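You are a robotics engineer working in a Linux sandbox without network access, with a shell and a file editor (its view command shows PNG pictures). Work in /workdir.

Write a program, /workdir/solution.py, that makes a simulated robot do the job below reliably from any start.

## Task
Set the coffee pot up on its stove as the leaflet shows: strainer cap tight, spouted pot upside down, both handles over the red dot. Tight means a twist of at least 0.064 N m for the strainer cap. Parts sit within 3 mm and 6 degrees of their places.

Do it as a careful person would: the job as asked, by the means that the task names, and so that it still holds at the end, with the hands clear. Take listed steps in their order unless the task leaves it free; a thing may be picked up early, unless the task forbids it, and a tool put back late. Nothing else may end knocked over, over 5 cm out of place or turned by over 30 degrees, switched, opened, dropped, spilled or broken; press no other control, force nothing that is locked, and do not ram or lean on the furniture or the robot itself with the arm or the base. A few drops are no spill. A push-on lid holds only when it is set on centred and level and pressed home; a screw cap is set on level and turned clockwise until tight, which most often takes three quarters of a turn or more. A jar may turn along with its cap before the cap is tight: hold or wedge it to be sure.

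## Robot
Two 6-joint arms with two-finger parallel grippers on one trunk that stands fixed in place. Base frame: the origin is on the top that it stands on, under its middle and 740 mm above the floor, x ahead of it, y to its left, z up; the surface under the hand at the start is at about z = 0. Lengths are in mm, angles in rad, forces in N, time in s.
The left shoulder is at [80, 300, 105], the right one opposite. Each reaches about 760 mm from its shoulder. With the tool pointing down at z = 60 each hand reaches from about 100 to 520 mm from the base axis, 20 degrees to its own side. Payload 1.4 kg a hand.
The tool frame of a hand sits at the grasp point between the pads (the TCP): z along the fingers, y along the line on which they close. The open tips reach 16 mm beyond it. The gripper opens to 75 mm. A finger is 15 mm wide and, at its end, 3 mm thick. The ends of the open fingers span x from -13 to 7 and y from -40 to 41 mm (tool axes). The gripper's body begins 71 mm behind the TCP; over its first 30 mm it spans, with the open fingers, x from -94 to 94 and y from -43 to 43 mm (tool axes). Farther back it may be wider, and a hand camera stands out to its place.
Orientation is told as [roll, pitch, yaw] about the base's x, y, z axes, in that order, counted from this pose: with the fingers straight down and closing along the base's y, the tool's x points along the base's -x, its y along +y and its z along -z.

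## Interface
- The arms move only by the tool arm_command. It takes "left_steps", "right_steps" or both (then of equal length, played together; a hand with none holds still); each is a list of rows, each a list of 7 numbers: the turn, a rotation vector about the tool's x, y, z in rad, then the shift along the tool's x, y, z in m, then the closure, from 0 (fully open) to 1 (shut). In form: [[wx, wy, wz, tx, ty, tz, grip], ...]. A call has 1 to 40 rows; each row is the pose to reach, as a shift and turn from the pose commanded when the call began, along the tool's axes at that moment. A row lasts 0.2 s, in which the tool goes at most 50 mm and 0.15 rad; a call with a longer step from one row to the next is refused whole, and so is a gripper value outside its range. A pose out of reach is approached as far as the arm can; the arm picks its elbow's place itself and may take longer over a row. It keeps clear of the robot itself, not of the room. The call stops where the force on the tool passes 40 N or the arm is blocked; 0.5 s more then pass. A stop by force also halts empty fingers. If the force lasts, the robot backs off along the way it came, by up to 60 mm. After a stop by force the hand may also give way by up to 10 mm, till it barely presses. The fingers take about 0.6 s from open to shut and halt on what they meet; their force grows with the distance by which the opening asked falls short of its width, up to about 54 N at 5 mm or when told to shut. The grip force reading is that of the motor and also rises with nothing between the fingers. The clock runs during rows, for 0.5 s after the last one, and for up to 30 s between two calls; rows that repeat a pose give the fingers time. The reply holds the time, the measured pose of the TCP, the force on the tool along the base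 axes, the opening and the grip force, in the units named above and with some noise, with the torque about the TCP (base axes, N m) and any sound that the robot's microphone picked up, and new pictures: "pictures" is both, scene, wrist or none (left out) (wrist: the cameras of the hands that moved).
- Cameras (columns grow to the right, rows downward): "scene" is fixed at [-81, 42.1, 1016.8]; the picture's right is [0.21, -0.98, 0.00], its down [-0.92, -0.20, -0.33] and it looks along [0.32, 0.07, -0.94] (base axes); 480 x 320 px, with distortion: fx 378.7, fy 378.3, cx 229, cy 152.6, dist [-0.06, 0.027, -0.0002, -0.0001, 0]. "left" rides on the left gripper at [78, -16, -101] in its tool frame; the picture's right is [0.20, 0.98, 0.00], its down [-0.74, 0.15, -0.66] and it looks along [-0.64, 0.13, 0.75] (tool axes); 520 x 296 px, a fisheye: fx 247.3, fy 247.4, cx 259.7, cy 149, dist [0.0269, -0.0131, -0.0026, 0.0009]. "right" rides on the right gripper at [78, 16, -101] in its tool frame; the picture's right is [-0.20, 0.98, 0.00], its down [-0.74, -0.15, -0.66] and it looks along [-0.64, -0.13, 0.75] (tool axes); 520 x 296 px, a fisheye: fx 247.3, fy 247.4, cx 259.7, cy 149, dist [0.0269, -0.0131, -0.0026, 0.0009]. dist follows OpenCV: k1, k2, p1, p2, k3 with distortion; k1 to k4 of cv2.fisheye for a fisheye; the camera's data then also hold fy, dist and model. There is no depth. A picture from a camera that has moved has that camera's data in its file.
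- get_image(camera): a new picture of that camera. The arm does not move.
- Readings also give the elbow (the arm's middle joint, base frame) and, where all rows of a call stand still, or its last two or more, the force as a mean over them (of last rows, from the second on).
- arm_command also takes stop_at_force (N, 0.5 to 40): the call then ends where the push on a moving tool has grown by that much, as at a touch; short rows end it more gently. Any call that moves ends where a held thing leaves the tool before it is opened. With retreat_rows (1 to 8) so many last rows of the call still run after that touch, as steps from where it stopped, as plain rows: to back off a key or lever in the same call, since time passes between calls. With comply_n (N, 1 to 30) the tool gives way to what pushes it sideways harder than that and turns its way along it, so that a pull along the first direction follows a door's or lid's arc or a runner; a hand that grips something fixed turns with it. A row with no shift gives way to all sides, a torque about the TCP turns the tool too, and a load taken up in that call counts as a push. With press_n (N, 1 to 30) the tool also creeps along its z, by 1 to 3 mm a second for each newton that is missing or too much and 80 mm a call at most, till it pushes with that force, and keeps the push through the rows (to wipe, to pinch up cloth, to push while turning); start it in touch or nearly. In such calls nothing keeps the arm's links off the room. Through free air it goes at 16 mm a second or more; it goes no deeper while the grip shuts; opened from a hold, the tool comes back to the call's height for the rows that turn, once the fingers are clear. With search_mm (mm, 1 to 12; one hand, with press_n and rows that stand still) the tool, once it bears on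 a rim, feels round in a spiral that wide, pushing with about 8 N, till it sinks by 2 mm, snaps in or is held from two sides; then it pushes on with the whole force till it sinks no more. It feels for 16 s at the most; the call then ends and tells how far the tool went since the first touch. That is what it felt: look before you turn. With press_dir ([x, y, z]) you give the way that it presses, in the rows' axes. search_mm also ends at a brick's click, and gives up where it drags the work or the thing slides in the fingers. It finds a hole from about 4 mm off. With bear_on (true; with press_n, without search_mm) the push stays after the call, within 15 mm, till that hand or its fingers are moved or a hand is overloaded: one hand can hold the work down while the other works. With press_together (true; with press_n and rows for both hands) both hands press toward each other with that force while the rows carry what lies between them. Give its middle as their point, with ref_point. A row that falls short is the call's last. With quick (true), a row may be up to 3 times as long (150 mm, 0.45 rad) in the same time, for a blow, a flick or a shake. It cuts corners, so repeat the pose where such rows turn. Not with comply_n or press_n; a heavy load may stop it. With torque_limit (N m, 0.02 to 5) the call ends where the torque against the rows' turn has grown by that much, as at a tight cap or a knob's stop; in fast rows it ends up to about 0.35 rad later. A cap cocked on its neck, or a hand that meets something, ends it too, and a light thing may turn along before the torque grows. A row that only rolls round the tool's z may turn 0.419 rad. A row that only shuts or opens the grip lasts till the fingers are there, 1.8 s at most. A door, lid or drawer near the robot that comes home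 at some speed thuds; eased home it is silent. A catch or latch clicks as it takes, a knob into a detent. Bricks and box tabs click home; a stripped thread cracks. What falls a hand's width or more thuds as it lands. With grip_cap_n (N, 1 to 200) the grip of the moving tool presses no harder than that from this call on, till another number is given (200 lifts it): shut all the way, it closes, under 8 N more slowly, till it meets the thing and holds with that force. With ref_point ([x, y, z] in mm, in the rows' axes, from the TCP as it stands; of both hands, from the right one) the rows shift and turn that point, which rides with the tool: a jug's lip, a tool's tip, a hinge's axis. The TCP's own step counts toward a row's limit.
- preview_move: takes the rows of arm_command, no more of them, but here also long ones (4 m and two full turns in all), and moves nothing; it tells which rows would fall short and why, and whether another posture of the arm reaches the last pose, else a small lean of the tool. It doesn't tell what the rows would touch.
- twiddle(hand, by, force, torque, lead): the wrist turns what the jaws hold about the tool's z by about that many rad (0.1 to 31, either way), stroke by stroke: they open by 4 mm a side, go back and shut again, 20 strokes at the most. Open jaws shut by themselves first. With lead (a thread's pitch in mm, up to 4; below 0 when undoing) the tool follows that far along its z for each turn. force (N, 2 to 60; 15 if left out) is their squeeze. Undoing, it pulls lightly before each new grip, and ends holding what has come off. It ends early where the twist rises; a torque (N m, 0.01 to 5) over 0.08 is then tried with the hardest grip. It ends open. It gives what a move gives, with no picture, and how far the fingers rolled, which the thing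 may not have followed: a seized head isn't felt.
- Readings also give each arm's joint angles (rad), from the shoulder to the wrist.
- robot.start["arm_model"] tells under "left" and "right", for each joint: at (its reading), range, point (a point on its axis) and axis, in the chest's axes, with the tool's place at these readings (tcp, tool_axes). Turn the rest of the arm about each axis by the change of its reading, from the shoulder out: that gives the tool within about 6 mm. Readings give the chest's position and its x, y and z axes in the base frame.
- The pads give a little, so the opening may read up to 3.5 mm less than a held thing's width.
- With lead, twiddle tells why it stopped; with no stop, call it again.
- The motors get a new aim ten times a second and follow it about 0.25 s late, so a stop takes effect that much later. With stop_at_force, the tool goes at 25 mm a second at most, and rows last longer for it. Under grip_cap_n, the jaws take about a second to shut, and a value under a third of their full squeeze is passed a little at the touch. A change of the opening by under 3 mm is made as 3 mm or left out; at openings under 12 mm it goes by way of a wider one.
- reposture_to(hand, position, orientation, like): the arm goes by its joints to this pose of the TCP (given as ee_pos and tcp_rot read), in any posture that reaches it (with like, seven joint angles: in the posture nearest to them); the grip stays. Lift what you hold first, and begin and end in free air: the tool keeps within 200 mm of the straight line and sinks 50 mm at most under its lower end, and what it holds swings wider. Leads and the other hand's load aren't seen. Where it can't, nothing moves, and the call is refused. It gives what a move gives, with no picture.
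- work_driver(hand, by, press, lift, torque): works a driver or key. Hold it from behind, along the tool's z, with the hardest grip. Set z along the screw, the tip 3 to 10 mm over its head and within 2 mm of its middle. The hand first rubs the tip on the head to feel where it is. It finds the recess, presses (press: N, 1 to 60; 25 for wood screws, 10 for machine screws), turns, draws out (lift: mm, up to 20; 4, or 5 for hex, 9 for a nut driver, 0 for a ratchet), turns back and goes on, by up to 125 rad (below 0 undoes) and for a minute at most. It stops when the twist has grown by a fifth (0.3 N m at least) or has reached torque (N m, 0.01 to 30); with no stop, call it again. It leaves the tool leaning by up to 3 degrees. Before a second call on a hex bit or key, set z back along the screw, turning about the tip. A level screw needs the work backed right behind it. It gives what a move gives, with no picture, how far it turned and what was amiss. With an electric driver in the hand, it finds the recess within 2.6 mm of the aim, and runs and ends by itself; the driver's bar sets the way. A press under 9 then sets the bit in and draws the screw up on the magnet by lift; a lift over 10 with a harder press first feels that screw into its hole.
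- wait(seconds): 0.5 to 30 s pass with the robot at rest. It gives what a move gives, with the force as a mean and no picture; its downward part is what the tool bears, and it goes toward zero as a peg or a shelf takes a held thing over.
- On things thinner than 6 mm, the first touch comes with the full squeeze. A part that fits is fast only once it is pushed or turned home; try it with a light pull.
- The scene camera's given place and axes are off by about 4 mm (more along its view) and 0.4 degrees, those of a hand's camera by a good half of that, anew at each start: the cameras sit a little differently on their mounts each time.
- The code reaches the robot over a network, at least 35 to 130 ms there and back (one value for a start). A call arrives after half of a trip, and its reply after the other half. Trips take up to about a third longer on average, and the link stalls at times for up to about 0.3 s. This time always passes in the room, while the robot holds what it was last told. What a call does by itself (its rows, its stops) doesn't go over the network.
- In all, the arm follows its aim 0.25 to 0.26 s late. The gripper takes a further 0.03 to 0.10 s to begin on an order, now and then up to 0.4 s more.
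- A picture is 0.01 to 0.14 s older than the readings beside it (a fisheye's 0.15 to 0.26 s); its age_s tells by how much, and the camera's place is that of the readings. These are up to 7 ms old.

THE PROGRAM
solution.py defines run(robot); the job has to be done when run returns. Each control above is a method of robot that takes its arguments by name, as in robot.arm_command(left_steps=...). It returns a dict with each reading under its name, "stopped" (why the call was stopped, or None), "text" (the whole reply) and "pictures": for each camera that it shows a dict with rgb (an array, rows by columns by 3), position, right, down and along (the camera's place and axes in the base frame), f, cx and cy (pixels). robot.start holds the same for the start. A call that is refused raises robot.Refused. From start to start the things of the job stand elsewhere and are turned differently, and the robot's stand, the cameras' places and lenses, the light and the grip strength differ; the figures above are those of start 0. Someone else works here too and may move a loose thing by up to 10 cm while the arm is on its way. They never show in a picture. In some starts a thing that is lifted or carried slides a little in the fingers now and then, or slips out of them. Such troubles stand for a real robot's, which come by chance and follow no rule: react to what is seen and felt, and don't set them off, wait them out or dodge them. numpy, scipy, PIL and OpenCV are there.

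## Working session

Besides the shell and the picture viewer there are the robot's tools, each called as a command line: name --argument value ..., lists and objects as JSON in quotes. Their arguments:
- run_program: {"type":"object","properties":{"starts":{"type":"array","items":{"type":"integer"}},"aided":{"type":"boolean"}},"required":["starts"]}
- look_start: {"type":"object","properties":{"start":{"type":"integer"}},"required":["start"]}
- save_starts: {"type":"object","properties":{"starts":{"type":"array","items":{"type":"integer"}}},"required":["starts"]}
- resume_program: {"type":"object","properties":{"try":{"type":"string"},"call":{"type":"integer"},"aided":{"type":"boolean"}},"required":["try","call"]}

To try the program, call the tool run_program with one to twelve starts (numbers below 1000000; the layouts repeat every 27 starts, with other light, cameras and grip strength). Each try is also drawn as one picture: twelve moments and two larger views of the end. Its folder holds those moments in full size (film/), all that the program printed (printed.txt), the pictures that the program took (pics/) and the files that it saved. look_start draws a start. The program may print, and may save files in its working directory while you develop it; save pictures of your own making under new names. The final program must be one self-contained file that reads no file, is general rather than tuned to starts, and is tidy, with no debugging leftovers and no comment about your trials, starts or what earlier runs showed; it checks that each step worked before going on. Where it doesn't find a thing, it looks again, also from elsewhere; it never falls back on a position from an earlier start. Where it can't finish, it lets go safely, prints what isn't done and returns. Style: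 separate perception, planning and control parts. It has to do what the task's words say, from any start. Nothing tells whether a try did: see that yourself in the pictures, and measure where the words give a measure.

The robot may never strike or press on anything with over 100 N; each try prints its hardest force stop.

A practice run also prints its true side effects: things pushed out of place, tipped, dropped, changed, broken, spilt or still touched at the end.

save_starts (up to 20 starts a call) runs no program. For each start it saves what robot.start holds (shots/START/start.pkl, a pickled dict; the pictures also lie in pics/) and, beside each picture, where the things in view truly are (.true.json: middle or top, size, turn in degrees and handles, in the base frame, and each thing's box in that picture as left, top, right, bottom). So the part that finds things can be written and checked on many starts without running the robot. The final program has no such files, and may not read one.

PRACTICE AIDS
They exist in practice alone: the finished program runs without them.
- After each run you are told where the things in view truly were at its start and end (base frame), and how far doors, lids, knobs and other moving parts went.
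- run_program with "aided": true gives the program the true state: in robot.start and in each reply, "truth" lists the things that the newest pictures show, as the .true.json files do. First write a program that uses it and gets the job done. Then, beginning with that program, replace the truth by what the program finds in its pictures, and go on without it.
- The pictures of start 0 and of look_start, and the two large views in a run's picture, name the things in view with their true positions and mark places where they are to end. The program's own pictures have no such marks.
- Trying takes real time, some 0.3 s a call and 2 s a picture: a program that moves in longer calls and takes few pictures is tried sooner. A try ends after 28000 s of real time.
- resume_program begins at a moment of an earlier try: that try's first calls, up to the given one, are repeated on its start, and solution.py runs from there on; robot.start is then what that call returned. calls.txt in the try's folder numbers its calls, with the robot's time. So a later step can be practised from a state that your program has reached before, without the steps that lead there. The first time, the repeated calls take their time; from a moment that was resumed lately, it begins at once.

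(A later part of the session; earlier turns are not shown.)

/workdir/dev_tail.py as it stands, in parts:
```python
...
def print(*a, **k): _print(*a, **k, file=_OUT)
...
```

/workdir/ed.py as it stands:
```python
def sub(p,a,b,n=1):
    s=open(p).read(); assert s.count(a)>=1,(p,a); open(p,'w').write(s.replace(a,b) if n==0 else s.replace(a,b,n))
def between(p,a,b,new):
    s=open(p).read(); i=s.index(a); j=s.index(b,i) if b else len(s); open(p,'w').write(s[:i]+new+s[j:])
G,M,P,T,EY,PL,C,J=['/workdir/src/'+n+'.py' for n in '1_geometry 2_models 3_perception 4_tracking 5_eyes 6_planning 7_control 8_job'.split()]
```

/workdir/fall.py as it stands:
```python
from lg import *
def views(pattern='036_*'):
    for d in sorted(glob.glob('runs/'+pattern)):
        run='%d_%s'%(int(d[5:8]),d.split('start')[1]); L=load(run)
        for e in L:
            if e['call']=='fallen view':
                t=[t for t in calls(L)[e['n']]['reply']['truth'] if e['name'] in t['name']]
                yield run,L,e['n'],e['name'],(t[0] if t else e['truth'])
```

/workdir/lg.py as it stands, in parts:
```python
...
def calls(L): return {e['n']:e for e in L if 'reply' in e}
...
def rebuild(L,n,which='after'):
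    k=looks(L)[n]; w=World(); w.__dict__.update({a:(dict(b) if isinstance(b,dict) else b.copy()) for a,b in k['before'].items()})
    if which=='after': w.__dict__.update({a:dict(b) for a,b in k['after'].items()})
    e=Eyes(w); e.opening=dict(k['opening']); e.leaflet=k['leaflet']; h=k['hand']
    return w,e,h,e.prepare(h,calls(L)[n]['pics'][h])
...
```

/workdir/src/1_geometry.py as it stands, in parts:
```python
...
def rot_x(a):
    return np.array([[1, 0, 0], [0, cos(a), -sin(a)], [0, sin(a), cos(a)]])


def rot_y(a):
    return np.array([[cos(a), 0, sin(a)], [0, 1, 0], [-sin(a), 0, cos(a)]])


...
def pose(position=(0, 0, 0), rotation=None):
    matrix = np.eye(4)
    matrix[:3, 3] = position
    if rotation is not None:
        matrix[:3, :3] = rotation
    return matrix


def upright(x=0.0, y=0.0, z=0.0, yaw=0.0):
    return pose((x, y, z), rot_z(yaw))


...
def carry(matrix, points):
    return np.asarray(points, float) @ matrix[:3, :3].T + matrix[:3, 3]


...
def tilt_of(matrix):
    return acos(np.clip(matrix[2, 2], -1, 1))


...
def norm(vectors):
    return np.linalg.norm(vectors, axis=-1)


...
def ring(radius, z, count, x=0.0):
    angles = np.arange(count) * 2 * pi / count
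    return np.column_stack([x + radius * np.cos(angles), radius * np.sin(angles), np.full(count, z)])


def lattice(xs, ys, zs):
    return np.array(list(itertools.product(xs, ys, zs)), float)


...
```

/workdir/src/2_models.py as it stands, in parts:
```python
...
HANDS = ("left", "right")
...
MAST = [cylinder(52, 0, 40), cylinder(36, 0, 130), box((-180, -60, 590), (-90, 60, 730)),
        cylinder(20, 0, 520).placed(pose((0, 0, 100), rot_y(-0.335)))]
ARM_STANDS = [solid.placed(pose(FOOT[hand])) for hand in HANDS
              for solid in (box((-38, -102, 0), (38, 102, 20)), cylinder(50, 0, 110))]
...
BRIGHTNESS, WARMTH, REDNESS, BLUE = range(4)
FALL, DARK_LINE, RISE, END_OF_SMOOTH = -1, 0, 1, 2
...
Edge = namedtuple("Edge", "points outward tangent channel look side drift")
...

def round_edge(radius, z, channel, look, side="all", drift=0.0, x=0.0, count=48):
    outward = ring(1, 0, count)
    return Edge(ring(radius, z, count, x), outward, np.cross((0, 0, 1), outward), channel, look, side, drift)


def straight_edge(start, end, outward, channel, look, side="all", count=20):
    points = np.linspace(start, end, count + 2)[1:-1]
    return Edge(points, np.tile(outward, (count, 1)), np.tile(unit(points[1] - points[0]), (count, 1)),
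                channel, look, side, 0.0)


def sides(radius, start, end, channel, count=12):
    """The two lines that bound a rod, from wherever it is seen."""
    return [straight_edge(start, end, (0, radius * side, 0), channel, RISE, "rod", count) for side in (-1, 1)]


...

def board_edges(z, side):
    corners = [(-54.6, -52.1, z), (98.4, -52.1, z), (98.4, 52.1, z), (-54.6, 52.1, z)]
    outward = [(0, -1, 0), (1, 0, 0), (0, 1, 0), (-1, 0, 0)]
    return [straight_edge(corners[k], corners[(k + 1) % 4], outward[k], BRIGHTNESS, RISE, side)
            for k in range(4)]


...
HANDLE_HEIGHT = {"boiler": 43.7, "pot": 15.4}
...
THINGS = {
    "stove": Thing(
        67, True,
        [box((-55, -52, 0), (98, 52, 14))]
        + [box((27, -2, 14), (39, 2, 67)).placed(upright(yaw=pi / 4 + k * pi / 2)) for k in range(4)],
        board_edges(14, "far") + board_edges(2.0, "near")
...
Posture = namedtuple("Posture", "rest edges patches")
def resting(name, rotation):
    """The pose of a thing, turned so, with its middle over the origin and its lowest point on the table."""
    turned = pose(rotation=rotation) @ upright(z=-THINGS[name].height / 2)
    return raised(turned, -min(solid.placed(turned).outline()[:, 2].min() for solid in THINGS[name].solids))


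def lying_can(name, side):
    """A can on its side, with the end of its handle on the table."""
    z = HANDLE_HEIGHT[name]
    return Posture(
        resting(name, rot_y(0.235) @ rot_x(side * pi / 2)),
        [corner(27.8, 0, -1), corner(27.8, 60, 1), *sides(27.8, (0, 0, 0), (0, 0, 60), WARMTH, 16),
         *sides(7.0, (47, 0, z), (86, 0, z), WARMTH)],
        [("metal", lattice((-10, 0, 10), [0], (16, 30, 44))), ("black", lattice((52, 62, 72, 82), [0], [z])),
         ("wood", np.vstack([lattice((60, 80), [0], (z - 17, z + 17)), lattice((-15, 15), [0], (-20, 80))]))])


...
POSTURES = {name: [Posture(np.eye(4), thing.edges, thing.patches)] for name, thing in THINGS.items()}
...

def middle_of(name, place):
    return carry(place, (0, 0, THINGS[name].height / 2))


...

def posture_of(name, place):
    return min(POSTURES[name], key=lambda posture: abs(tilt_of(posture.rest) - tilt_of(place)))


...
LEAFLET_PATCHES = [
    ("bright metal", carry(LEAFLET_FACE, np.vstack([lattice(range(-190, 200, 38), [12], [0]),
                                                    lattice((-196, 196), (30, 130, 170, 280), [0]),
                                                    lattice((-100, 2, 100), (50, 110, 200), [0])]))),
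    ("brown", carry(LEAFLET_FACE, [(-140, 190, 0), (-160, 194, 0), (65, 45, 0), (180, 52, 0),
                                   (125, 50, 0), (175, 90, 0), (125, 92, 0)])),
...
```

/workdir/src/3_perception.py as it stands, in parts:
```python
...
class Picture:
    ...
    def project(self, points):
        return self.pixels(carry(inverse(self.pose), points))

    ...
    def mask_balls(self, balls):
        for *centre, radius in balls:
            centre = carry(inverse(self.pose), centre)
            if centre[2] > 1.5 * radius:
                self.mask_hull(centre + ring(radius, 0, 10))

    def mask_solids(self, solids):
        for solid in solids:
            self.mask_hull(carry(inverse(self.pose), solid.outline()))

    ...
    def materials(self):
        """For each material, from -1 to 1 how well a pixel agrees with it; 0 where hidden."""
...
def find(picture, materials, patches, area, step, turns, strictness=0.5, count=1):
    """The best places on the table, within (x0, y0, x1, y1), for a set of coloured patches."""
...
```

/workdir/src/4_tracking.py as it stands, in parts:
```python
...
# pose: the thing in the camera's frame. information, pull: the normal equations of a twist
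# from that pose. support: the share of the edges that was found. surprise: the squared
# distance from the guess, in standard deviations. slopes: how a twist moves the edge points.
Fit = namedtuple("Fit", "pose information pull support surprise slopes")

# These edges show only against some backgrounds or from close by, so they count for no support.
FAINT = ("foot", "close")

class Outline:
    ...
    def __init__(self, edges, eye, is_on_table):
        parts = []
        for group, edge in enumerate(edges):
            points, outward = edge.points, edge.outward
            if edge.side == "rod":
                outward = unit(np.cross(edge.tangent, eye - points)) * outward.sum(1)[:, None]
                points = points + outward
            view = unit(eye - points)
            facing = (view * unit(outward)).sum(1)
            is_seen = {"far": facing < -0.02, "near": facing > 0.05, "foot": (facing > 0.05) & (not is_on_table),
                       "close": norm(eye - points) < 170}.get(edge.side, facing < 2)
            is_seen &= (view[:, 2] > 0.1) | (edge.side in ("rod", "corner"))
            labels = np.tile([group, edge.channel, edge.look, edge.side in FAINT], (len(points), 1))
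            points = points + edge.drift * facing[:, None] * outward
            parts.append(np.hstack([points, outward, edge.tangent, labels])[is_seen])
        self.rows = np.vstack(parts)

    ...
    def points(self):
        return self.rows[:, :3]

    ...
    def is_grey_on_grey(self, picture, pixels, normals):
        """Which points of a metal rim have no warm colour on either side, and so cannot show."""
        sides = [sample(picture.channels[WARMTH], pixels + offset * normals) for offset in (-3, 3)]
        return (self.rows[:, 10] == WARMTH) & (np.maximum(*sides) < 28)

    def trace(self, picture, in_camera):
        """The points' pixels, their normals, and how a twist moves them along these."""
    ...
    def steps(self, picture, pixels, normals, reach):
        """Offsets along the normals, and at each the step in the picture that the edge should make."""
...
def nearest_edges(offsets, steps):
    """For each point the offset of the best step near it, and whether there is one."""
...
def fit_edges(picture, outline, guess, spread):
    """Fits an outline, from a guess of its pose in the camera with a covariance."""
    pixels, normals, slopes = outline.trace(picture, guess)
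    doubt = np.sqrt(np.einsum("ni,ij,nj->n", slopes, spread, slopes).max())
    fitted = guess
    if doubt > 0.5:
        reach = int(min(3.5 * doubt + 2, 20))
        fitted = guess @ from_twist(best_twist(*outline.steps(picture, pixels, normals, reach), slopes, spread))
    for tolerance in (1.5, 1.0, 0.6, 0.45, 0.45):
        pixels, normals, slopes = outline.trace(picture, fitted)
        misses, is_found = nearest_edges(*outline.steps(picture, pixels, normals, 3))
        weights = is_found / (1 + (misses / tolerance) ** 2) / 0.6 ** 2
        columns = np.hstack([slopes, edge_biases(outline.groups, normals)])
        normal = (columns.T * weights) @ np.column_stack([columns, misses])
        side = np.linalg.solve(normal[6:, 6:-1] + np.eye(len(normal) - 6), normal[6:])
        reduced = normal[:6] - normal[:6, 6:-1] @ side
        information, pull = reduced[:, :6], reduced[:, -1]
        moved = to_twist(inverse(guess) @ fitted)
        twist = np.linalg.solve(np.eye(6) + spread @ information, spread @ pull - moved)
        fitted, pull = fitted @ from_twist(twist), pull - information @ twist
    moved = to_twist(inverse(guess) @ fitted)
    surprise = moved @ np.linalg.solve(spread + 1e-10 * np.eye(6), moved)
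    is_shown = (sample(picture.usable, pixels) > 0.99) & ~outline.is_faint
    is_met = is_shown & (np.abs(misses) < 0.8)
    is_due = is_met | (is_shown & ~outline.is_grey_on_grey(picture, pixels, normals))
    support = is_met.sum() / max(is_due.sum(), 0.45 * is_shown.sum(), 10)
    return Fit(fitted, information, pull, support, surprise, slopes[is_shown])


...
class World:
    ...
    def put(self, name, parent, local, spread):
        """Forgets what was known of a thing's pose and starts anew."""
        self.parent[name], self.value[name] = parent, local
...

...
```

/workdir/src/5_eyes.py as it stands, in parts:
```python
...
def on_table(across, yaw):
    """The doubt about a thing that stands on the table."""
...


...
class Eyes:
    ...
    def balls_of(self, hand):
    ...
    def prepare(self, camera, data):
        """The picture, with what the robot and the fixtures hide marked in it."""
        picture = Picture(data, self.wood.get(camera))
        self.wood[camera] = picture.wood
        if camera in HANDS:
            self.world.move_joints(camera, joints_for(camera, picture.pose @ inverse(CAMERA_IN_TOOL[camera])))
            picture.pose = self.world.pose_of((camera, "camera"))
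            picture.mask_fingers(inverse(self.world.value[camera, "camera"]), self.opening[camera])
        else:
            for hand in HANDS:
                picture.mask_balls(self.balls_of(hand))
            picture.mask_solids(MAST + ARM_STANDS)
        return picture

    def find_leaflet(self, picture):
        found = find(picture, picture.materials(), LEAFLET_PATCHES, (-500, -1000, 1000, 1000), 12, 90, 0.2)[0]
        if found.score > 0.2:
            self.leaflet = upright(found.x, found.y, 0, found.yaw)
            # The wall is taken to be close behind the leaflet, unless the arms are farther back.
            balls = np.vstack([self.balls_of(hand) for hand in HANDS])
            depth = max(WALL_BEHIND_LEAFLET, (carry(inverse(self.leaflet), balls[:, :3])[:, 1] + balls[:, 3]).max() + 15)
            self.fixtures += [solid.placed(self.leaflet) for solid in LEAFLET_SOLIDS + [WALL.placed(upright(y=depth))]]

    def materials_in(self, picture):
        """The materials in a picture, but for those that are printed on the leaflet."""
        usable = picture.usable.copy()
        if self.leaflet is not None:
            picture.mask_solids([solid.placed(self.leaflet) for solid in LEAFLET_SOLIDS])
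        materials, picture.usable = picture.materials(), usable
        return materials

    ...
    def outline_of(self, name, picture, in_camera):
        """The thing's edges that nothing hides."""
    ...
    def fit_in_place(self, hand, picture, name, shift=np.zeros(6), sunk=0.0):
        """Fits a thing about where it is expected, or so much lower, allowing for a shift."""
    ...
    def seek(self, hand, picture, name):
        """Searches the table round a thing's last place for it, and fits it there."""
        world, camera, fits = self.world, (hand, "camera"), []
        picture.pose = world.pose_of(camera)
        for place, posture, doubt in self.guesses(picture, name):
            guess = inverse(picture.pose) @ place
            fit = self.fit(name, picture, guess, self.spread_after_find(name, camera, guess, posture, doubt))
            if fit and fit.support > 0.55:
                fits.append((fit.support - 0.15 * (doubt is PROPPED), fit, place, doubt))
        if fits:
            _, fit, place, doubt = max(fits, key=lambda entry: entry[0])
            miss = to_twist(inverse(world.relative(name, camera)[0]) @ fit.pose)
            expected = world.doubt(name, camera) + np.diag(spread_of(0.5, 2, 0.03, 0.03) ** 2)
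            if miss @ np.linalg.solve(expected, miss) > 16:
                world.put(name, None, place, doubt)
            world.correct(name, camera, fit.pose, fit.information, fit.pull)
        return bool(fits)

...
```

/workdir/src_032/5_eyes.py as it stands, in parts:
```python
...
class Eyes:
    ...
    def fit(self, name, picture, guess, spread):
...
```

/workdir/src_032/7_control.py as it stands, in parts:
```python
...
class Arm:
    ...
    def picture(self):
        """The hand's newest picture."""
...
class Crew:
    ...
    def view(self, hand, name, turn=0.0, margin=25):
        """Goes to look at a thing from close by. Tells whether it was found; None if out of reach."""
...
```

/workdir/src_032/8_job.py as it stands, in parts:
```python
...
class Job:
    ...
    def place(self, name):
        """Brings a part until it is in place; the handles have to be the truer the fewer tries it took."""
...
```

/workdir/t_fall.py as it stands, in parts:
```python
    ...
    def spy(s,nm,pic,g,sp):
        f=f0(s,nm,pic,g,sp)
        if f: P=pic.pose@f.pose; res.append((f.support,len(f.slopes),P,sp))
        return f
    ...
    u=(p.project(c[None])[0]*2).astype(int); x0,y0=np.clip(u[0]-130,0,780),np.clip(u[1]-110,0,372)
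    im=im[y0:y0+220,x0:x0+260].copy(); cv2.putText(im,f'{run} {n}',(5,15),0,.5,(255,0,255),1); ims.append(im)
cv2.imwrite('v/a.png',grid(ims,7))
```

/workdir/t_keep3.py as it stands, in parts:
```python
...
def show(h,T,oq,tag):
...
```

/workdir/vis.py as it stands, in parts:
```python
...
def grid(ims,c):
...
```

View /workdir/v/a.png

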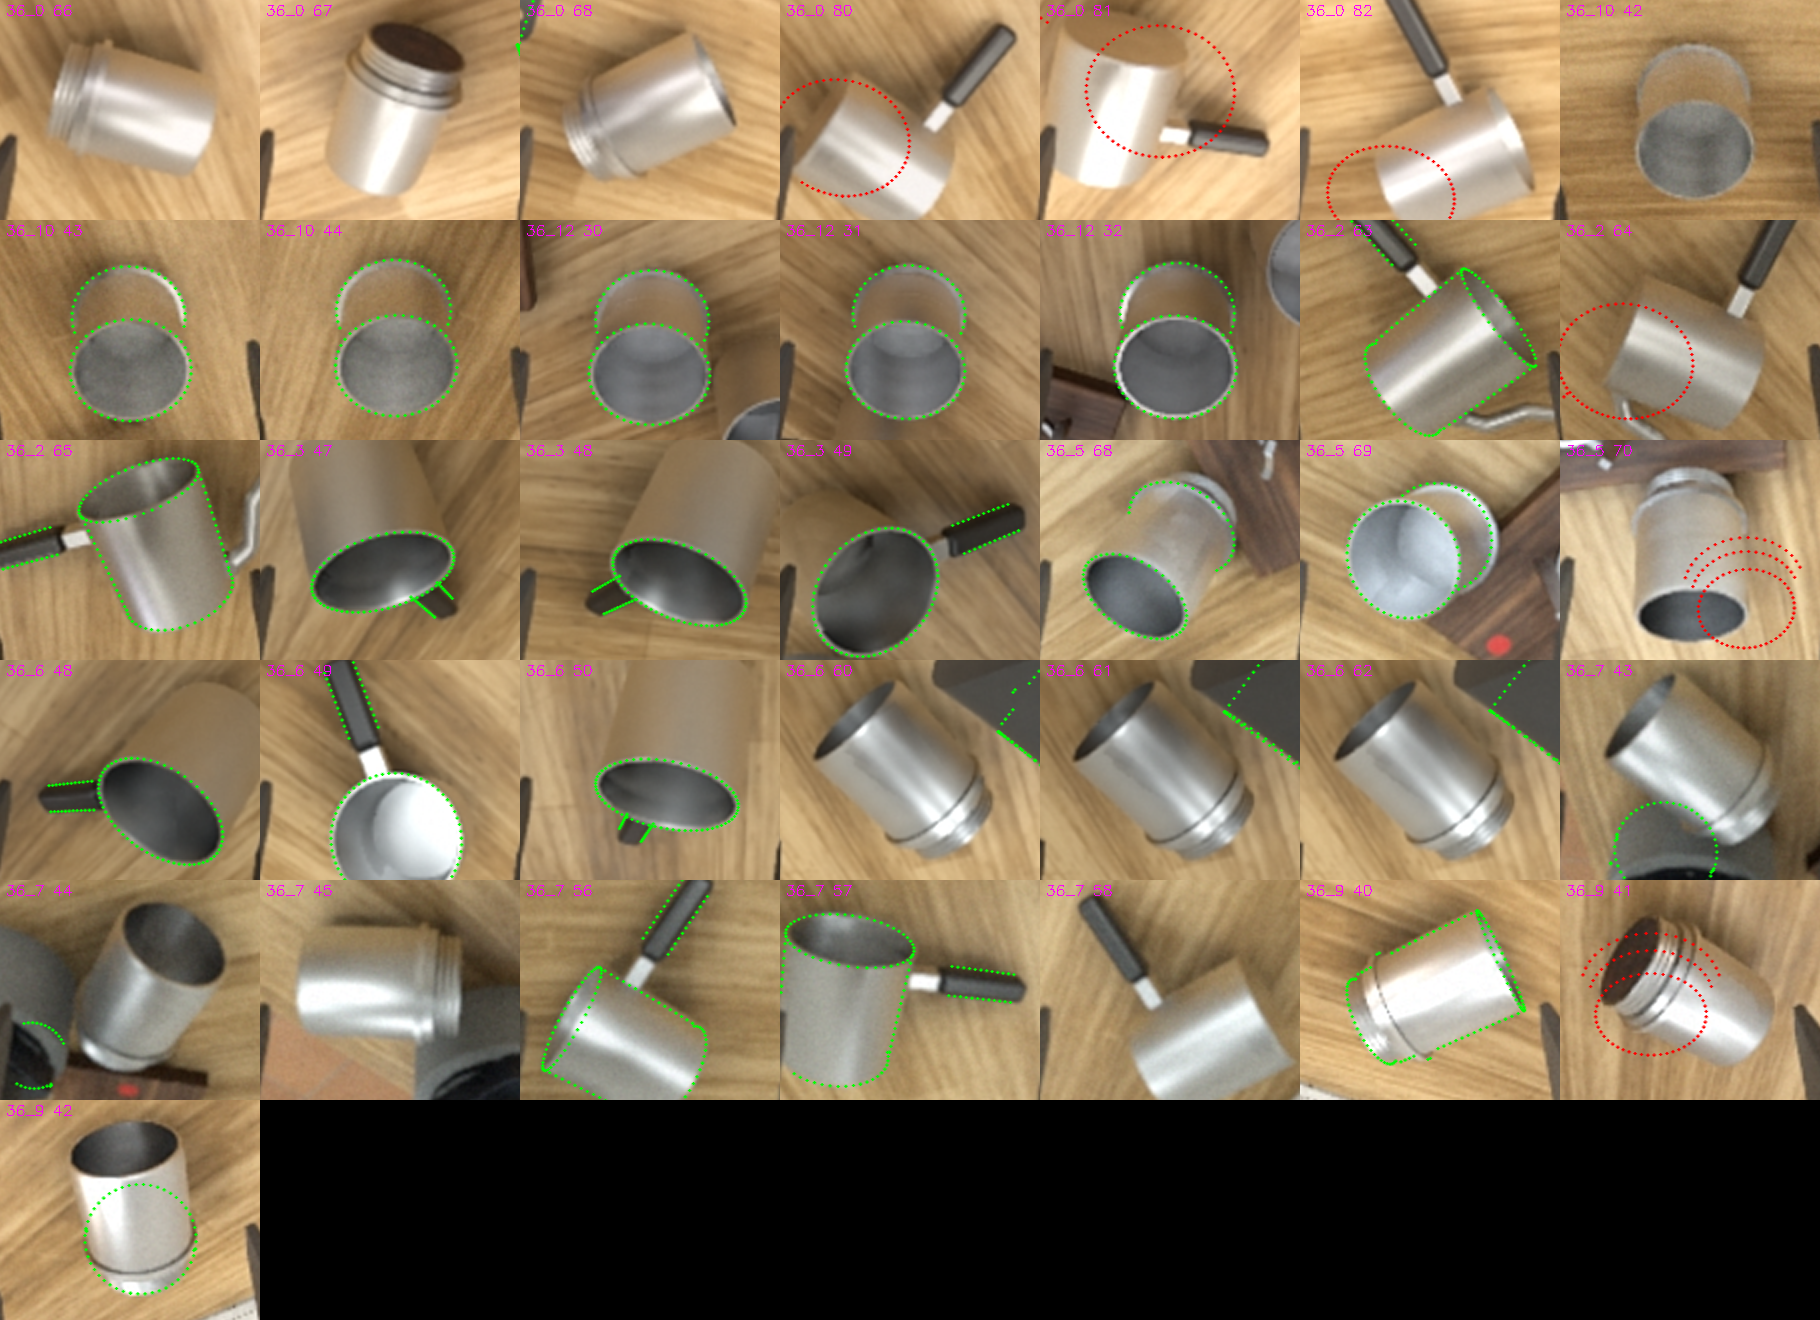

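```bash
cd /workdir && cat > t_fall2.py <<'E'
from fall import *
import collections
AX={'36_9':-34,'36_0':None,'36_6':None,'36_7':None}
S=collections.defaultdict(list); ims=[]
for run,L,n,name,t in views():
    if not 80<t['tilt']<120: continue
    w,e,h,p=rebuild(L,n); c=np.array(t['centre']); off={'boiler':30,'pot':14.5}.get(name,0)
    best=None
    for po in POSTURES[name]:
        if abs(np.degrees(tilt_of(po.rest))-t['tilt'])>8: continue
        for yaw in ([radians(t['yaw'])] if off else np.arange(24)*pi/12):
            P=upright(yaw=yaw)@po.rest; P[:2,3]+=c[:2]-carry(P,(off,0,THINGS[name].height/2))[:2]
            w.put(name,None,P,on_table(3,0.15)); f=e.fit_in_place(h,p,name)
            if f and (best is None or f.support*len(f.slopes)>best[0]): best=(f.support*len(f.slopes),f,P)
    f=best[1]; w.put(name,None,p.pose@f.pose,on_table(3,.1)); o=e.outline_of(name,p,f.pose)
    px,nm,sl=o.trace(p,f.pose); offs,st=o.steps(p,px,nm,5); k=st.argmax(1); grey=o.is_grey_on_grey(p,px,nm); scale=norm(sl[:,:3])
    line=''
    for g in np.unique(o.groups):
        m=(o.groups==g)&~grey; good=m&(st.max(1)>3.5)
        line+=' g%d %d/%d %+.1f±%.1f s%.0f|'%(g,good.sum(),m.sum(),np.median(offs[k][good]/scale[good]) if good.any() else 0,np.std(offs[k][good]) if good.any() else 0,np.median(st.max(1)[m]) if m.any() else 0)
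    P=p.pose@f.pose
    print(run,n,name[:3],'%.2f'%f.support,'ax%.0f'%np.degrees(atan2(P[1,2],P[0,2])),line)
    im=cv2.resize(calls(L)[n]['pics'][h]['rgb'][...,::-1],None,fx=3,fy=3,interpolation=cv2.INTER_CUBIC).copy()
    mis,fo=nearest_edges(*o.steps(p,px,nm,3))
    for u,mi,gr in zip(px,mis,grey): cv2.circle(im,tuple(int(x) for x in ((u+.5)*3-.5)*8),11,(0,255,0) if abs(mi)<.8 else (255,100,0) if gr else (0,0,255),-1,cv2.LINE_AA,3)
    u=(p.project(c[None])[0]*3).astype(int); x0,y0=np.clip(u[0]-185,0,1190),np.clip(u[1]-170,0,548)
    im=im[y0:y0+340,x0:x0+370].copy(); cv2.putText(im,f'{run} {n}',(5,15),0,.5,(255,0,255),1); ims.append(im)
cv2.imwrite('v/a.png',grid(ims,5))
E
python3 t_fall2.py | cut -c1-230
```

```text
36_0 66 bas 0.56 ax-42  g0 18/25 +0.0±0.3 s9| g1 29/48 +0.0±0.3 s6| g2 14/14 +0.5±0.2 s8| g3 0/14 +0.0±0.0 s2| g4 2/2 -0.5±0.0 s6| g5 0/2 +0.0±0.0 s2| g6 4/4 -2.1±0.8 s6| g7 0/4 +0.0±0.0 s2|
36_0 67 bas 0.53 ax-43  g0 20/25 -0.5±0.3 s8| g1 30/38 +0.0±0.7 s5| g2 0/13 +0.0±0.0 s3| g3 13/13 +0.0±1.1 s6| g4 0/2 +0.0±0.0 s2| g5 2/2 -3.7±0.0 s5| g6 4/4 -3.1±1.3 s5| g7 3/4 -3.1±0.2 s4|
36_0 68 bas 0.43 ax139  g0 19/26 -0.9±0.6 s9| g1 36/36 -0.2±1.9 s11| g2 10/14 -4.8±0.2 s4| g3 14/14 +0.0±0.9 s9| g4 0/2 +0.0±0.0 s2| g5 2/2 -3.8±0.0 s9| g6 4/4 -4.6±0.4 s4| g7 4/4 +0.0±0.0 s9|
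36_0 80 boi 0.44 ax111  g0 9/31 +0.4±0.2 s1| g1 21/27 +0.0±0.4 s11| g2 0/16 +0.0±0.0 s1| g3 14/14 +0.0±0.0 s11| g4 12/12 -1.9±0.4 s7| g5 12/12 -0.5±0.2 s13|
36_0 81 boi 0.44 ax110  g0 11/48 +0.4±0.3 s1| g1 16/16 +0.4±0.4 s11| g2 4/16 -0.5±2.5 s2| g3 0/14 +0.0±0.0 s2| g4 12/12 +0.0±0.3 s6| g5 12/12 -0.5±0.2 s13|
36_0 82 boi 0.46 ax-69  g0 38/41 +0.0±2.4 s8| g1 20/27 +0.0±0.5 s10| g2 16/16 +0.0±0.0 s10| g3 0/16 +0.0±0.0 s2| g4 0/12 +0.0±0.0 s1| g5 0/12 +0.0±0.0 s0|
36_2 63 pot 0.59 ax-68  g0 31/36 +0.0±1.4 s7| g1 21/27 +0.0±0.5 s12| g2 13/13 +0.0±1.1 s10| g3 0/15 +0.0±0.0 s2| g4 12/12 -0.4±0.2 s13| g5 12/12 -1.8±0.4 s9|
36_2 64 pot 0.37 ax-68  g0 23/27 +0.0±0.8 s12| g1 33/48 -3.8±2.4 s9| g2 14/14 +0.5±1.1 s11| g3 0/16 +0.0±0.0 s2| g4 12/12 -0.9±0.2 s9| g5 12/12 -1.4±0.2 s15|
36_2 65 pot 0.57 ax-67  g0 33/35 -0.4±1.3 s10| g1 25/25 +0.0±1.2 s14| g2 9/13 -0.4±1.0 s4| g3 14/16 -3.0±1.6 s7| g4 12/12 -1.0±0.2 s15| g5 12/12 -2.3±1.0 s6|
36_6 60 bas 0.58 ax110  g0 34/36 -0.4±2.2 s10| g1 26/26 -0.4±0.4 s13| g2 8/14 -4.4±0.5 s4| g3 14/14 +0.0±0.3 s9| g4 0/2 +0.0±0.0 s2| g5 2/2 -0.9±0.0 s9| g6 3/3 +0.0±0.6 s8| g7 3/3 +0.0±1.0 s11|
36_6 61 bas 0.60 ax110  g0 34/36 -0.4±2.4 s10| g1 26/26 -0.4±0.3 s13| g2 5/14 -4.3±0.6 s3| g3 14/14 +0.0±0.3 s9| g4 0/2 +0.0±0.0 s2| g5 2/2 -1.6±0.2 s8| g6 3/3 -0.9±0.8 s6| g7 3/3 +0.0±0.8 s12|
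36_6 62 bas 0.60 ax110  g0 36/36 +0.0±2.4 s10| g1 25/26 -0.4±0.2 s14| g2 8/14 -4.4±0.2 s4| g3 14/14 +0.0±0.4 s10| g4 0/2 +0.0±0.0 s2| g5 2/2 -1.6±0.2 s8| g6 3/3 -0.5±0.8 s6| g7 3/3 +0.0±1.0 s12|
36_7 43 bas 0.49 ax132  g0 5/14 -0.4±0.5 s2| g1 31/35 +0.0±0.6 s14| g2 3/3 +0.0±0.2 s9| g3 0/14 +0.0±0.0 s3| g4 2/2 -3.6±0.0 s9| g5 0/2 +0.0±0.0 s3| g6 4/4 +0.0±0.2 s11| g7 4/4 -4.3±1.3 s4|
36_7 44 bas 0.63 ax133  g0 6/6 +2.2±3.2 s9| g1 34/34 +0.0±1.6 s12| g2 5/6 +0.0±0.5 s4| g3 9/10 +0.9±0.5 s8| g4 0/2 +0.0±0.0 s2| g5 2/2 -3.4±0.0 s10| g6 4/4 -1.4±0.9 s13| g7 4/4 -1.6±2.6 s9|
36_7 45 bas 0.40 ax-47  g0 18/25 +0.2±0.4 s14| g1 3/24 +0.5±0.4 s1| g2 0/14 +0.0±0.0 s2| g3 14/14 +0.0±0.3 s13| g4 0/2 +0.0±0.0 s2| g5 0/0 +0.0±0.0 s0| g6 0/4 +0.0±0.0 s2| g7 0/0 +0.0±0.0 s0|
36_7 56 boi 0.50 ax-122  g0 21/27 +0.0±0.6 s11| g1 39/39 +0.5±2.1 s9| g2 16/16 +0.5±0.2 s11| g3 0/14 +0.0±0.0 s3| g4 12/12 -2.2±0.1 s10| g5 12/12 -0.5±0.2 s12|
36_7 57 boi 0.58 ax-122  g0 19/19 +0.0±0.6 s13| g1 33/36 -0.9±0.8 s9| g2 9/9 +0.0±0.5 s7| g3 8/16 -0.9±1.6 s3| g4 12/12 -1.7±1.0 s5| g5 12/12 -0.5±0.2 s12|
36_7 58 boi 0.41 ax-122  g0 23/48 +0.0±2.3 s3| g1 20/27 +0.5±0.3 s12| g2 16/16 +0.5±0.2 s11| g3 2/15 -2.3±2.8 s2| g4 12/12 -0.9±0.3 s14| g5 12/12 -1.4±0.8 s7|
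36_9 40 bas 0.41 ax-37  g0 44/48 +0.0±1.2 s12| g1 22/27 +0.4±0.6 s13| g2 14/14 -0.5±0.6 s13| g3 1/14 -1.8±0.0 s2| g4 2/2 -0.2±0.8 s10| g5 0/2 +0.0±0.0 s2| g6 4/4 +0.5±1.0 s14| g7 0/4 +0.0±0.0 s2|
36_9 41 bas 0.53 ax-34  g0 19/25 +0.0±0.4 s12| g1 32/39 -0.5±0.6 s9| g2 13/13 +0.0±0.3 s10| g3 1/13 -3.7±0.0 s3| g4 2/2 -2.3±0.0 s6| g5 0/2 +0.0±0.0 s2| g6 4/4 -0.9±0.8 s8| g7 3/4 -4.5±0.9 s5|
36_9 42 bas 0.65 ax-36  g0 35/38 -0.5±1.9 s14| g1 25/25 +0.0±0.6 s14| g2 9/14 -0.9±1.8 s5| g3 14/14 -2.2±1.8 s8| g4 2/2 -0.2±0.2 s8| g5 2/2 -0.2±0.2 s5|
```

View /workdir/v/a.png

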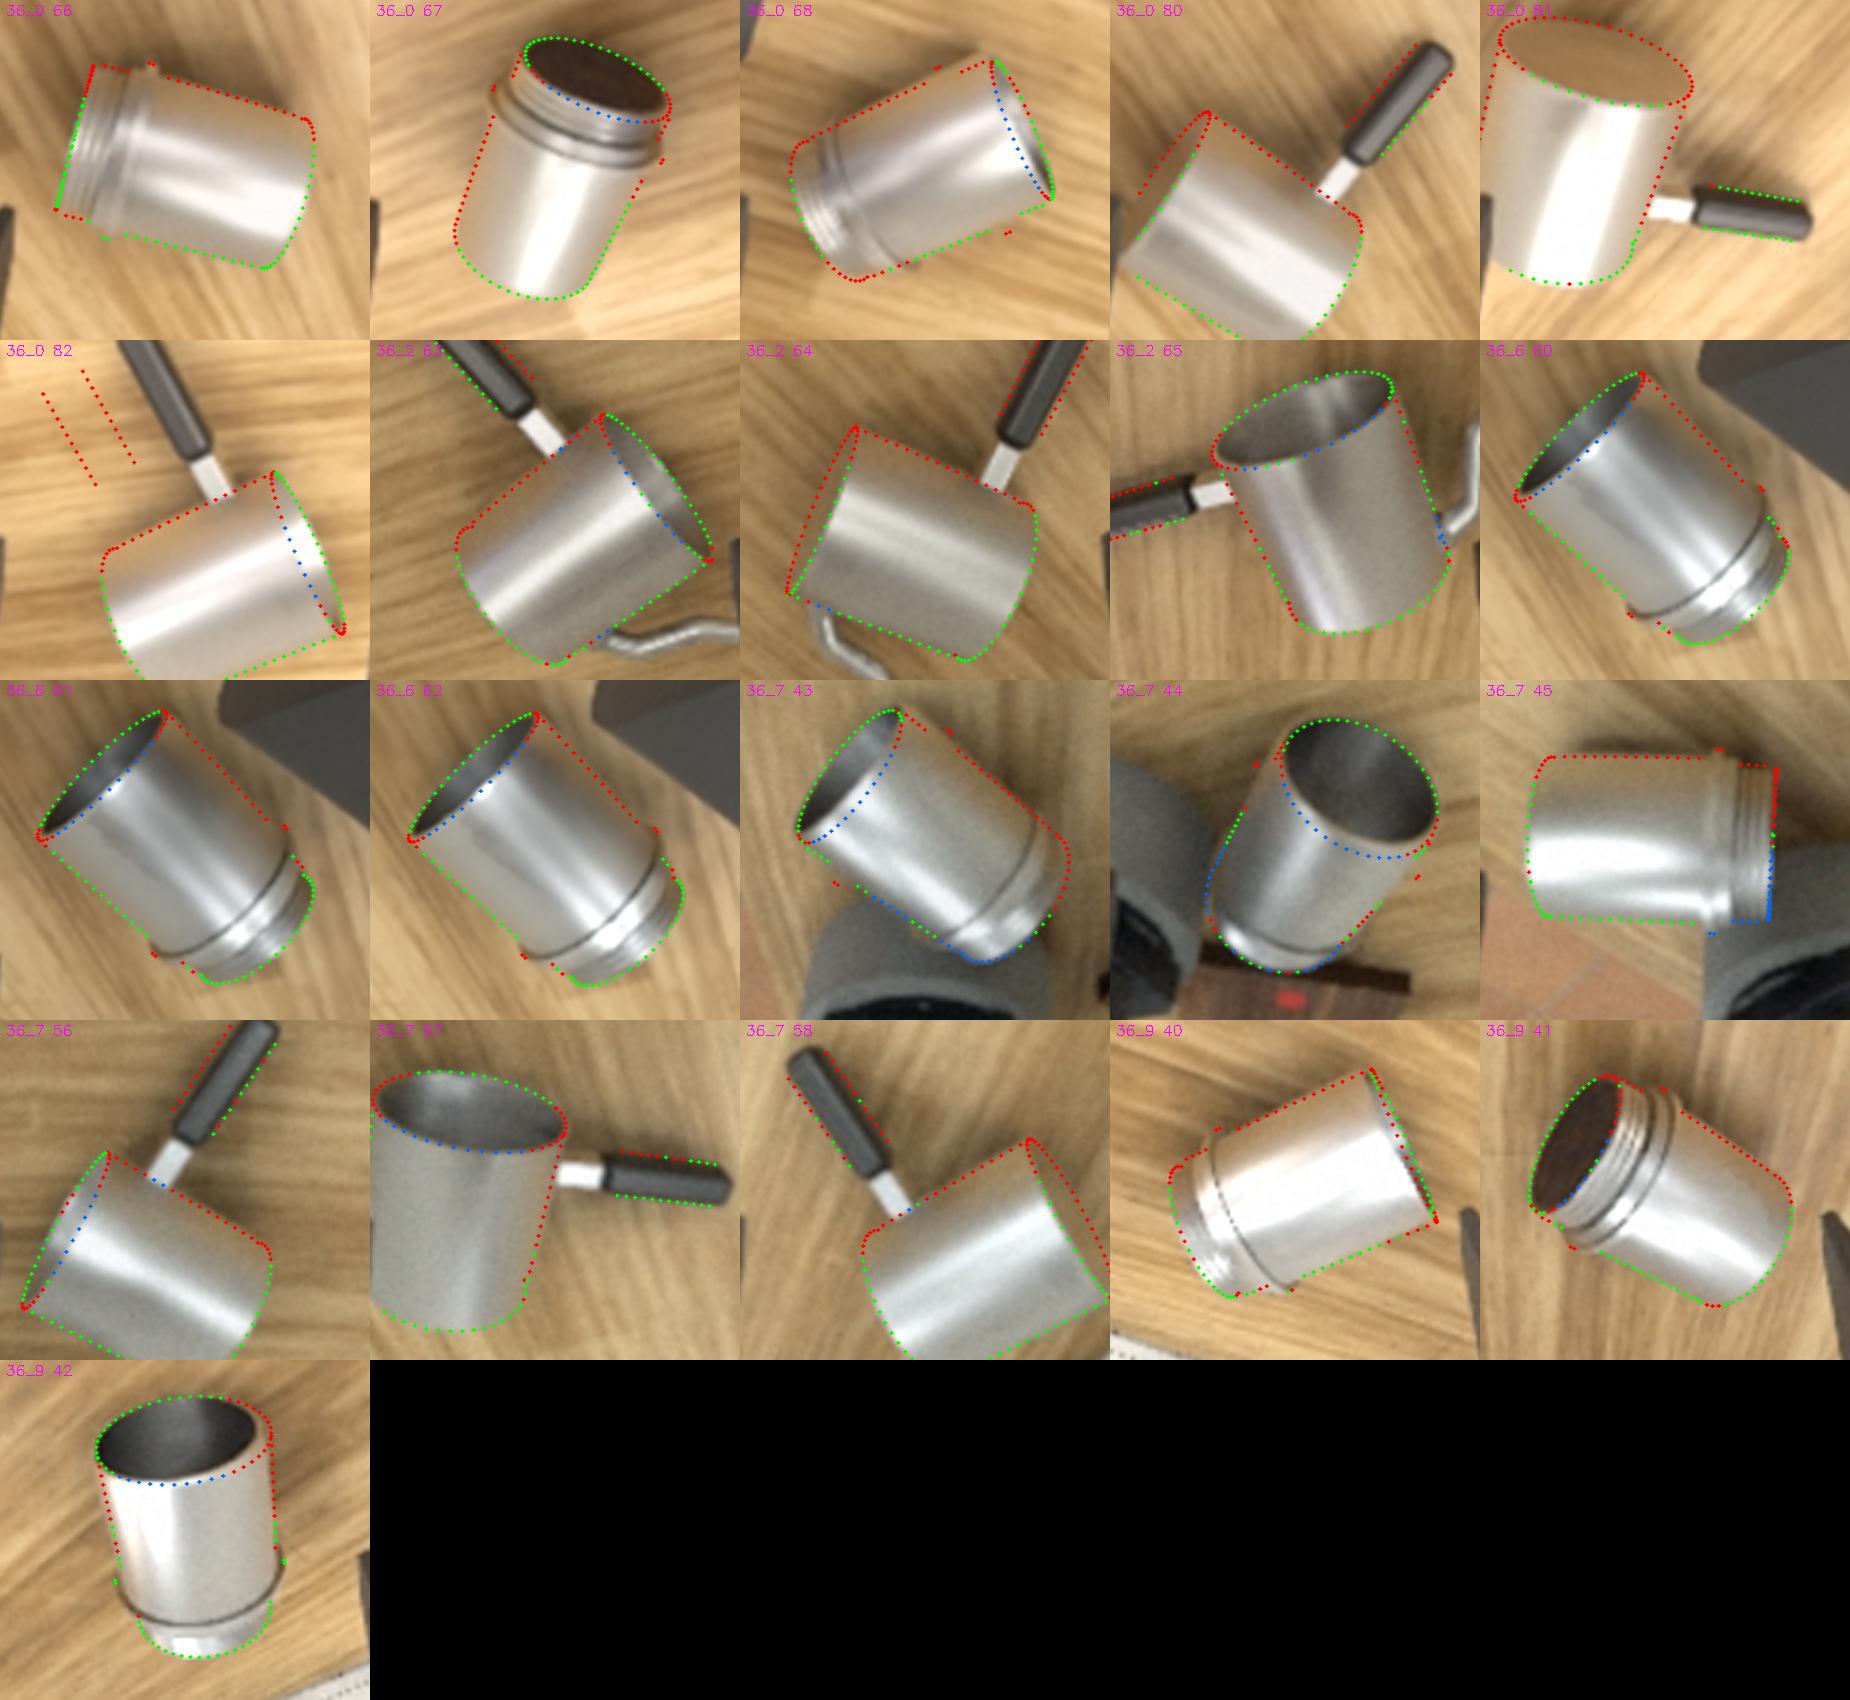

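```bash
cd /workdir && python3 - <<'E'
from ed import *
between(M,'def round_edge(','def straight_edge','''def round_edge(radius, z, channel, look, side="all", drift=0.0, x=0.0, count=48, end=1):
    """A rim that shows from above the thing or, with end -1, from under it."""
    outward = ring(1, 0, count)
    return Edge(ring(radius, z, count, x), outward, np.cross((0, 0, end), outward), channel, look, side, drift)


''')
between(M,'def sides(','def board_edges','''def sides(radius, start, end, channel, side="rod", count=12):
    """The two lines that bound a rod, from wherever it is seen."""
    return [straight_edge(start, end, (0, radius * sign, 0), channel, RISE, side, count) for sign in (-1, 1)]


def arch(rest, radius, z, end, channel=WARMTH, look=RISE, side="arch"):
    """The upper half of a rim of a lying part; the lower half mirrors the table, and does not show."""
    outward = ring(1, 0, 64)
    outward = outward[outward @ rest[2, :3] > 0.3]
    return Edge(radius * outward + (0, 0, z), outward + (0, 0, end), np.cross((0, 0, 1), outward), channel, look, side, 0.0)


''')
between(M,'def lying_can(','def middle_of','''def lying_can(name, mouth, side):
    """A can on its side, with the end of its handle on the table. Its mouth is its lower (-1) or upper end."""
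    z, rest = HANDLE_HEIGHT[name], resting(name, rot_y(0.235) @ rot_x(side * pi / 2))
    return Posture(
        rest,
        [arch(rest, 27.8, 0, -1), arch(rest, 27.8, 60, 1), round_edge(27.6, 30 + 30 * mouth, WARMTH, RISE, "far", end=mouth),
         *sides(28, (0, 0, 0), (0, 0, 60), WARMTH, "flank"), *sides(5.9, (47, 0, z), (86, 0, z), WARMTH, "flank")],
        [("metal", lattice((-10, 0, 10), [0], (16, 30, 44))), ("black", lattice((52, 62, 72, 82), [0], [z])),
         ("wood", np.vstack([lattice((60, 80), [0], (z - 17, z + 17)), lattice((-15, 15), [0], (-20, 80))]))])


def lying_basket(tilt):
    rest = resting("basket", rot_x(tilt))
    return Posture(
        rest,
        [arch(rest, 25, 0, -1), arch(rest, 22.7, 68, 1), round_edge(24.6, 0, WARMTH, RISE, "far", end=-1),
         round_edge(21.3, 68.4, BRIGHTNESS, RISE, "near"), round_edge(22.3, 68, WARMTH, RISE, "far"),
         round_edge(25.3, 50, BRIGHTNESS, DARK_LINE, "near", end=-1), *sides(25.2, (0, 0, 0), (0, 0, 48), WARMTH, "flank")],
        [("metal", lattice((-9, 0, 9), [0], (12, 25, 38, 50))),
         ("wood", np.vstack([lattice((-42, 42), [0], (8, 34, 60)), lattice((-12, 12), [0], (-18, 86))]))])


POSTURES = {name: [Posture(np.eye(4), thing.edges, thing.patches)] for name, thing in THINGS.items()}
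POSTURES["boiler"] += [POSTURES["boiler"][0]._replace(rest=resting("boiler", rot_y(radians(32)))),
                       lying_can("boiler", 1, -1), lying_can("boiler", 1, 1)]
POSTURES["pot"] += [lying_can("pot", -1, -1), lying_can("pot", -1, 1)]
POSTURES["basket"] += [
    lying_basket(radians(87)), lying_basket(radians(111)),
    Posture(resting("basket", rot_x(pi)),
            [round_edge(25, 0, WARMTH, RISE, end=-1), round_edge(28.1, 49.5, WARMTH, RISE, "near", end=-1)],
            [("metal", np.vstack([ring(17, 0, 8), ring(6, 0, 3)])), ("wood", ring(37, 0, 12))])]


''')
sub(M,'''def posture_of(name, place):
    return min(POSTURES[name], key=lambda posture: abs(tilt_of(posture.rest) - tilt_of(place)))''','''def posture_of(name, place):
    return max(POSTURES[name], key=lambda posture: posture.rest[2, :3] @ place[2, :3])''')
sub(M,'def arch(rest, radius, z, end, channel=WARMTH, look=RISE, side="arch"):','def arch(rest, radius, z, end):')
sub(M,'np.cross((0, 0, 1), outward), channel, look, side, 0.0)','np.cross((0, 0, 1), outward), WARMTH, RISE, "arch", 0.0)')
sub(T,'FAINT = ("foot", "close")','FAINT = ("foot", "close", "flank")')
sub(T,'if edge.side == "rod":','if edge.side in ("rod", "flank"):')
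sub(T,'''is_seen &= (view[:, 2] > 0.1) | (edge.side in ("rod", "corner"))''','''if edge.side not in ("rod", "flank", "arch"):
                is_seen &= (view * np.cross(outward, edge.tangent)).sum(1) > 0.1''')
sub(T,'''# from that pose. support: the share of the edges that was found. surprise: the squared
# distance from the guess, in standard deviations. slopes: how a twist moves the edge points.
Fit = namedtuple("Fit", "pose information pull support surprise slopes")''','''# from that pose. met: how many edge points were found, and support: their share. surprise: the
# squared distance from the guess, in standard deviations. slopes: how a twist moves the points.
Fit = namedtuple("Fit", "pose information pull met support surprise slopes")''')
sub(T,'return Fit(fitted, information, pull, support,','return Fit(fitted, information, pull, (np.abs(misses) < 0.8).sum(), support,')
sub(EY,'fits.append((fit.support - 0.15 * (doubt is PROPPED), fit, place, doubt))','fits.append((fit.met * fit.support * (1 if doubt is FLAT else 0.8), fit, place, doubt))')
between(EY,'''        else:
            for hand in HANDS:
                picture.mask_balls''','    def find_leaflet','''        return picture

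''')
sub(EY,'"""The picture, with what the robot and the fixtures hide marked in it."""','"""The picture, with what the fingers hide marked in it."""')
sub(EY,'found = find(picture, picture.materials(), LEAFLET_PATCHES','found = find(picture, self.materials_in(picture), LEAFLET_PATCHES')
sub(EY,'''        """The materials in a picture, but for those that are printed on the leaflet."""
        usable = picture.usable.copy()
''','''        """The materials in a picture, but for the robot's own and those that are printed on the leaflet."""
        usable = picture.usable.copy()
        picture.mask_solids(MAST + ARM_STANDS)
        for hand in HANDS:
            picture.mask_balls(self.balls_of(hand))
''')
E
sed -i 's/res.append((f.support,len/res.append((f.support*f.met,len/' t_fall.py; python3 t_fall.py
```

```text
36_0 66 basket true tilt 89 True err [ 1. -3. -0.] tilt 87 axis -41 best 55.51 other 37.44 fits 122 2.0s
36_0 67 basket true tilt 89 False err [ 20. -20.   6.] tilt 0 axis 0 best 0.00 other 22.44 fits 146 2.4s
36_0 68 basket true tilt 89 True err [-0. -2. -0.] tilt 87 axis -42 best 33.16 other 25.61 fits 122 2.1s
36_0 80 boiler true tilt 90 True err [-0. -3. -1.] tilt 90 axis 110 best 66.22 other 13.44 fits 10 0.3s
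36_0 81 boiler true tilt 90 True err [ 2. -3. -1.] tilt 90 axis 110 best 34.53 other 15.78 fits 18 0.4s
36_0 82 boiler true tilt 90 True err [ 0. -2. -1.] tilt 90 axis 111 best 50.02 other 8.22 fits 8 0.3s
36_10 42 basket true tilt 180 True err [ 0.  2. -3.] tilt 178 axis -137 best 67.00 other 23.00 fits 100 1.6s
36_10 43 basket true tilt 180 True err [ 0.  2. -3.] tilt 179 axis -65 best 67.00 other 15.64 fits 74 1.4s
36_10 44 basket true tilt 180 True err [-0.  2. -2.] tilt 178 axis 154 best 67.00 other 18.56 fits 100 1.8s
36_12 30 basket true tilt 180 True err [ 3. -2. -0.] tilt 180 axis 146 best 67.00 other 23.00 fits 50 1.0s
36_12 31 basket true tilt 180 True err [ 3.  0. -3.] tilt 178 axis -140 best 67.00 other 17.24 fits 94 1.5s
36_12 32 basket true tilt 180 True err [ 2.  0. -0.] tilt 180 axis 70 best 62.06 other 19.71 fits 102 1.8s
36_2 63 pot true tilt 90 True err [ 0. -1. -1.] tilt 90 axis -68 best 68.25 other 19.27 fits 6 0.2s
36_2 64 pot true tilt 90 True err [-2. -1. -1.] tilt 90 axis -68 best 63.67 other 14.29 fits 6 0.2s
36_2 65 pot true tilt 90 True err [ 0. -1. -1.] tilt 90 axis -67 best 63.82 other 11.66 fits 8 0.2s
36_3 47 boiler true tilt 32 True err [1. 4. 1.] tilt 32 axis -33 best 56.68 other 6.39 fits 10 0.3s
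36_3 48 boiler true tilt 32 True err [ 1.  5. -2.] tilt 32 axis -32 best 76.05 other 5.38 fits 14 0.3s
36_3 49 boiler true tilt 32 True err [1. 5. 1.] tilt 32 axis -32 best 86.00 other 23.23 fits 10 0.3s
36_5 68 basket true tilt 155 True err [-1. -3. -4.] tilt 153 axis 84 best 44.84 other 26.00 fits 122 1.9s
36_5 69 basket true tilt 155 True err [ 2. -2. -7.] tilt 158 axis 80 best 45.31 other 19.28 fits 124 1.7s
36_5 70 basket true tilt 155 True err [ 3. 10. 12.] tilt 99 axis 77 best 26.63 other 10.29 fits 148 2.2s
36_6 48 boiler true tilt 32 True err [3. 1. 1.] tilt 32 axis -113 best 83.00 other 2.18 fits 22 0.4s
36_6 49 boiler true tilt 32 True err [ 2. -1.  1.] tilt 32 axis -113 best 81.05 other 10.57 fits 16 0.3s
36_6 50 boiler true tilt 32 True err [4. 1. 1.] tilt 32 axis -113 best 75.01 other 0.73 fits 14 0.3s
36_6 60 basket true tilt 87 True err [3. 0. 1.] tilt 87 axis 109 best 59.32 other 48.69 fits 146 2.3s
36_6 61 basket true tilt 87 True err [2. 1. 1.] tilt 87 axis 110 best 62.56 other 38.67 fits 146 2.3s
36_6 62 basket true tilt 87 True err [2. 1. 1.] tilt 87 axis 110 best 61.04 other 49.37 fits 146 2.3s
36_7 43 basket true tilt 87 True err [3. 5. 1.] tilt 87 axis -46 best 46.48 other 44.00 fits 100 1.8s
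36_7 44 basket true tilt 87 True err [0. 6. 2.] tilt 91 axis 134 best 56.77 other 54.42 fits 150 2.3s
36_7 45 basket true tilt 87 True err [3. 5. 1.] tilt 87 axis -47 best 34.07 other 26.00 fits 128 2.3s
36_7 56 boiler true tilt 90 True err [ 4.  3. -1.] tilt 90 axis -122 best 59.83 other 12.50 fits 10 0.3s
36_7 57 boiler true tilt 90 True err [ 4.  5. -1.] tilt 86 axis -120 best 49.20 other 17.47 fits 10 0.3s
36_7 58 boiler true tilt 90 True err [ 2.  4. -1.] tilt 90 axis -122 best 70.48 other 10.92 fits 10 0.3s
36_9 40 basket true tilt 87 True err [-3. -0.  1.] tilt 87 axis -34 best 60.15 other 26.78 fits 146 2.6s
36_9 41 basket true tilt 87 True err [2. 2. 1.] tilt 87 axis -35 best 59.26 other 28.88 fits 124 2.0s
36_9 42 basket true tilt 87 True err [0. 2. 1.] tilt 87 axis -31 best 55.02 other 55.11 fits 146 2.3s
```

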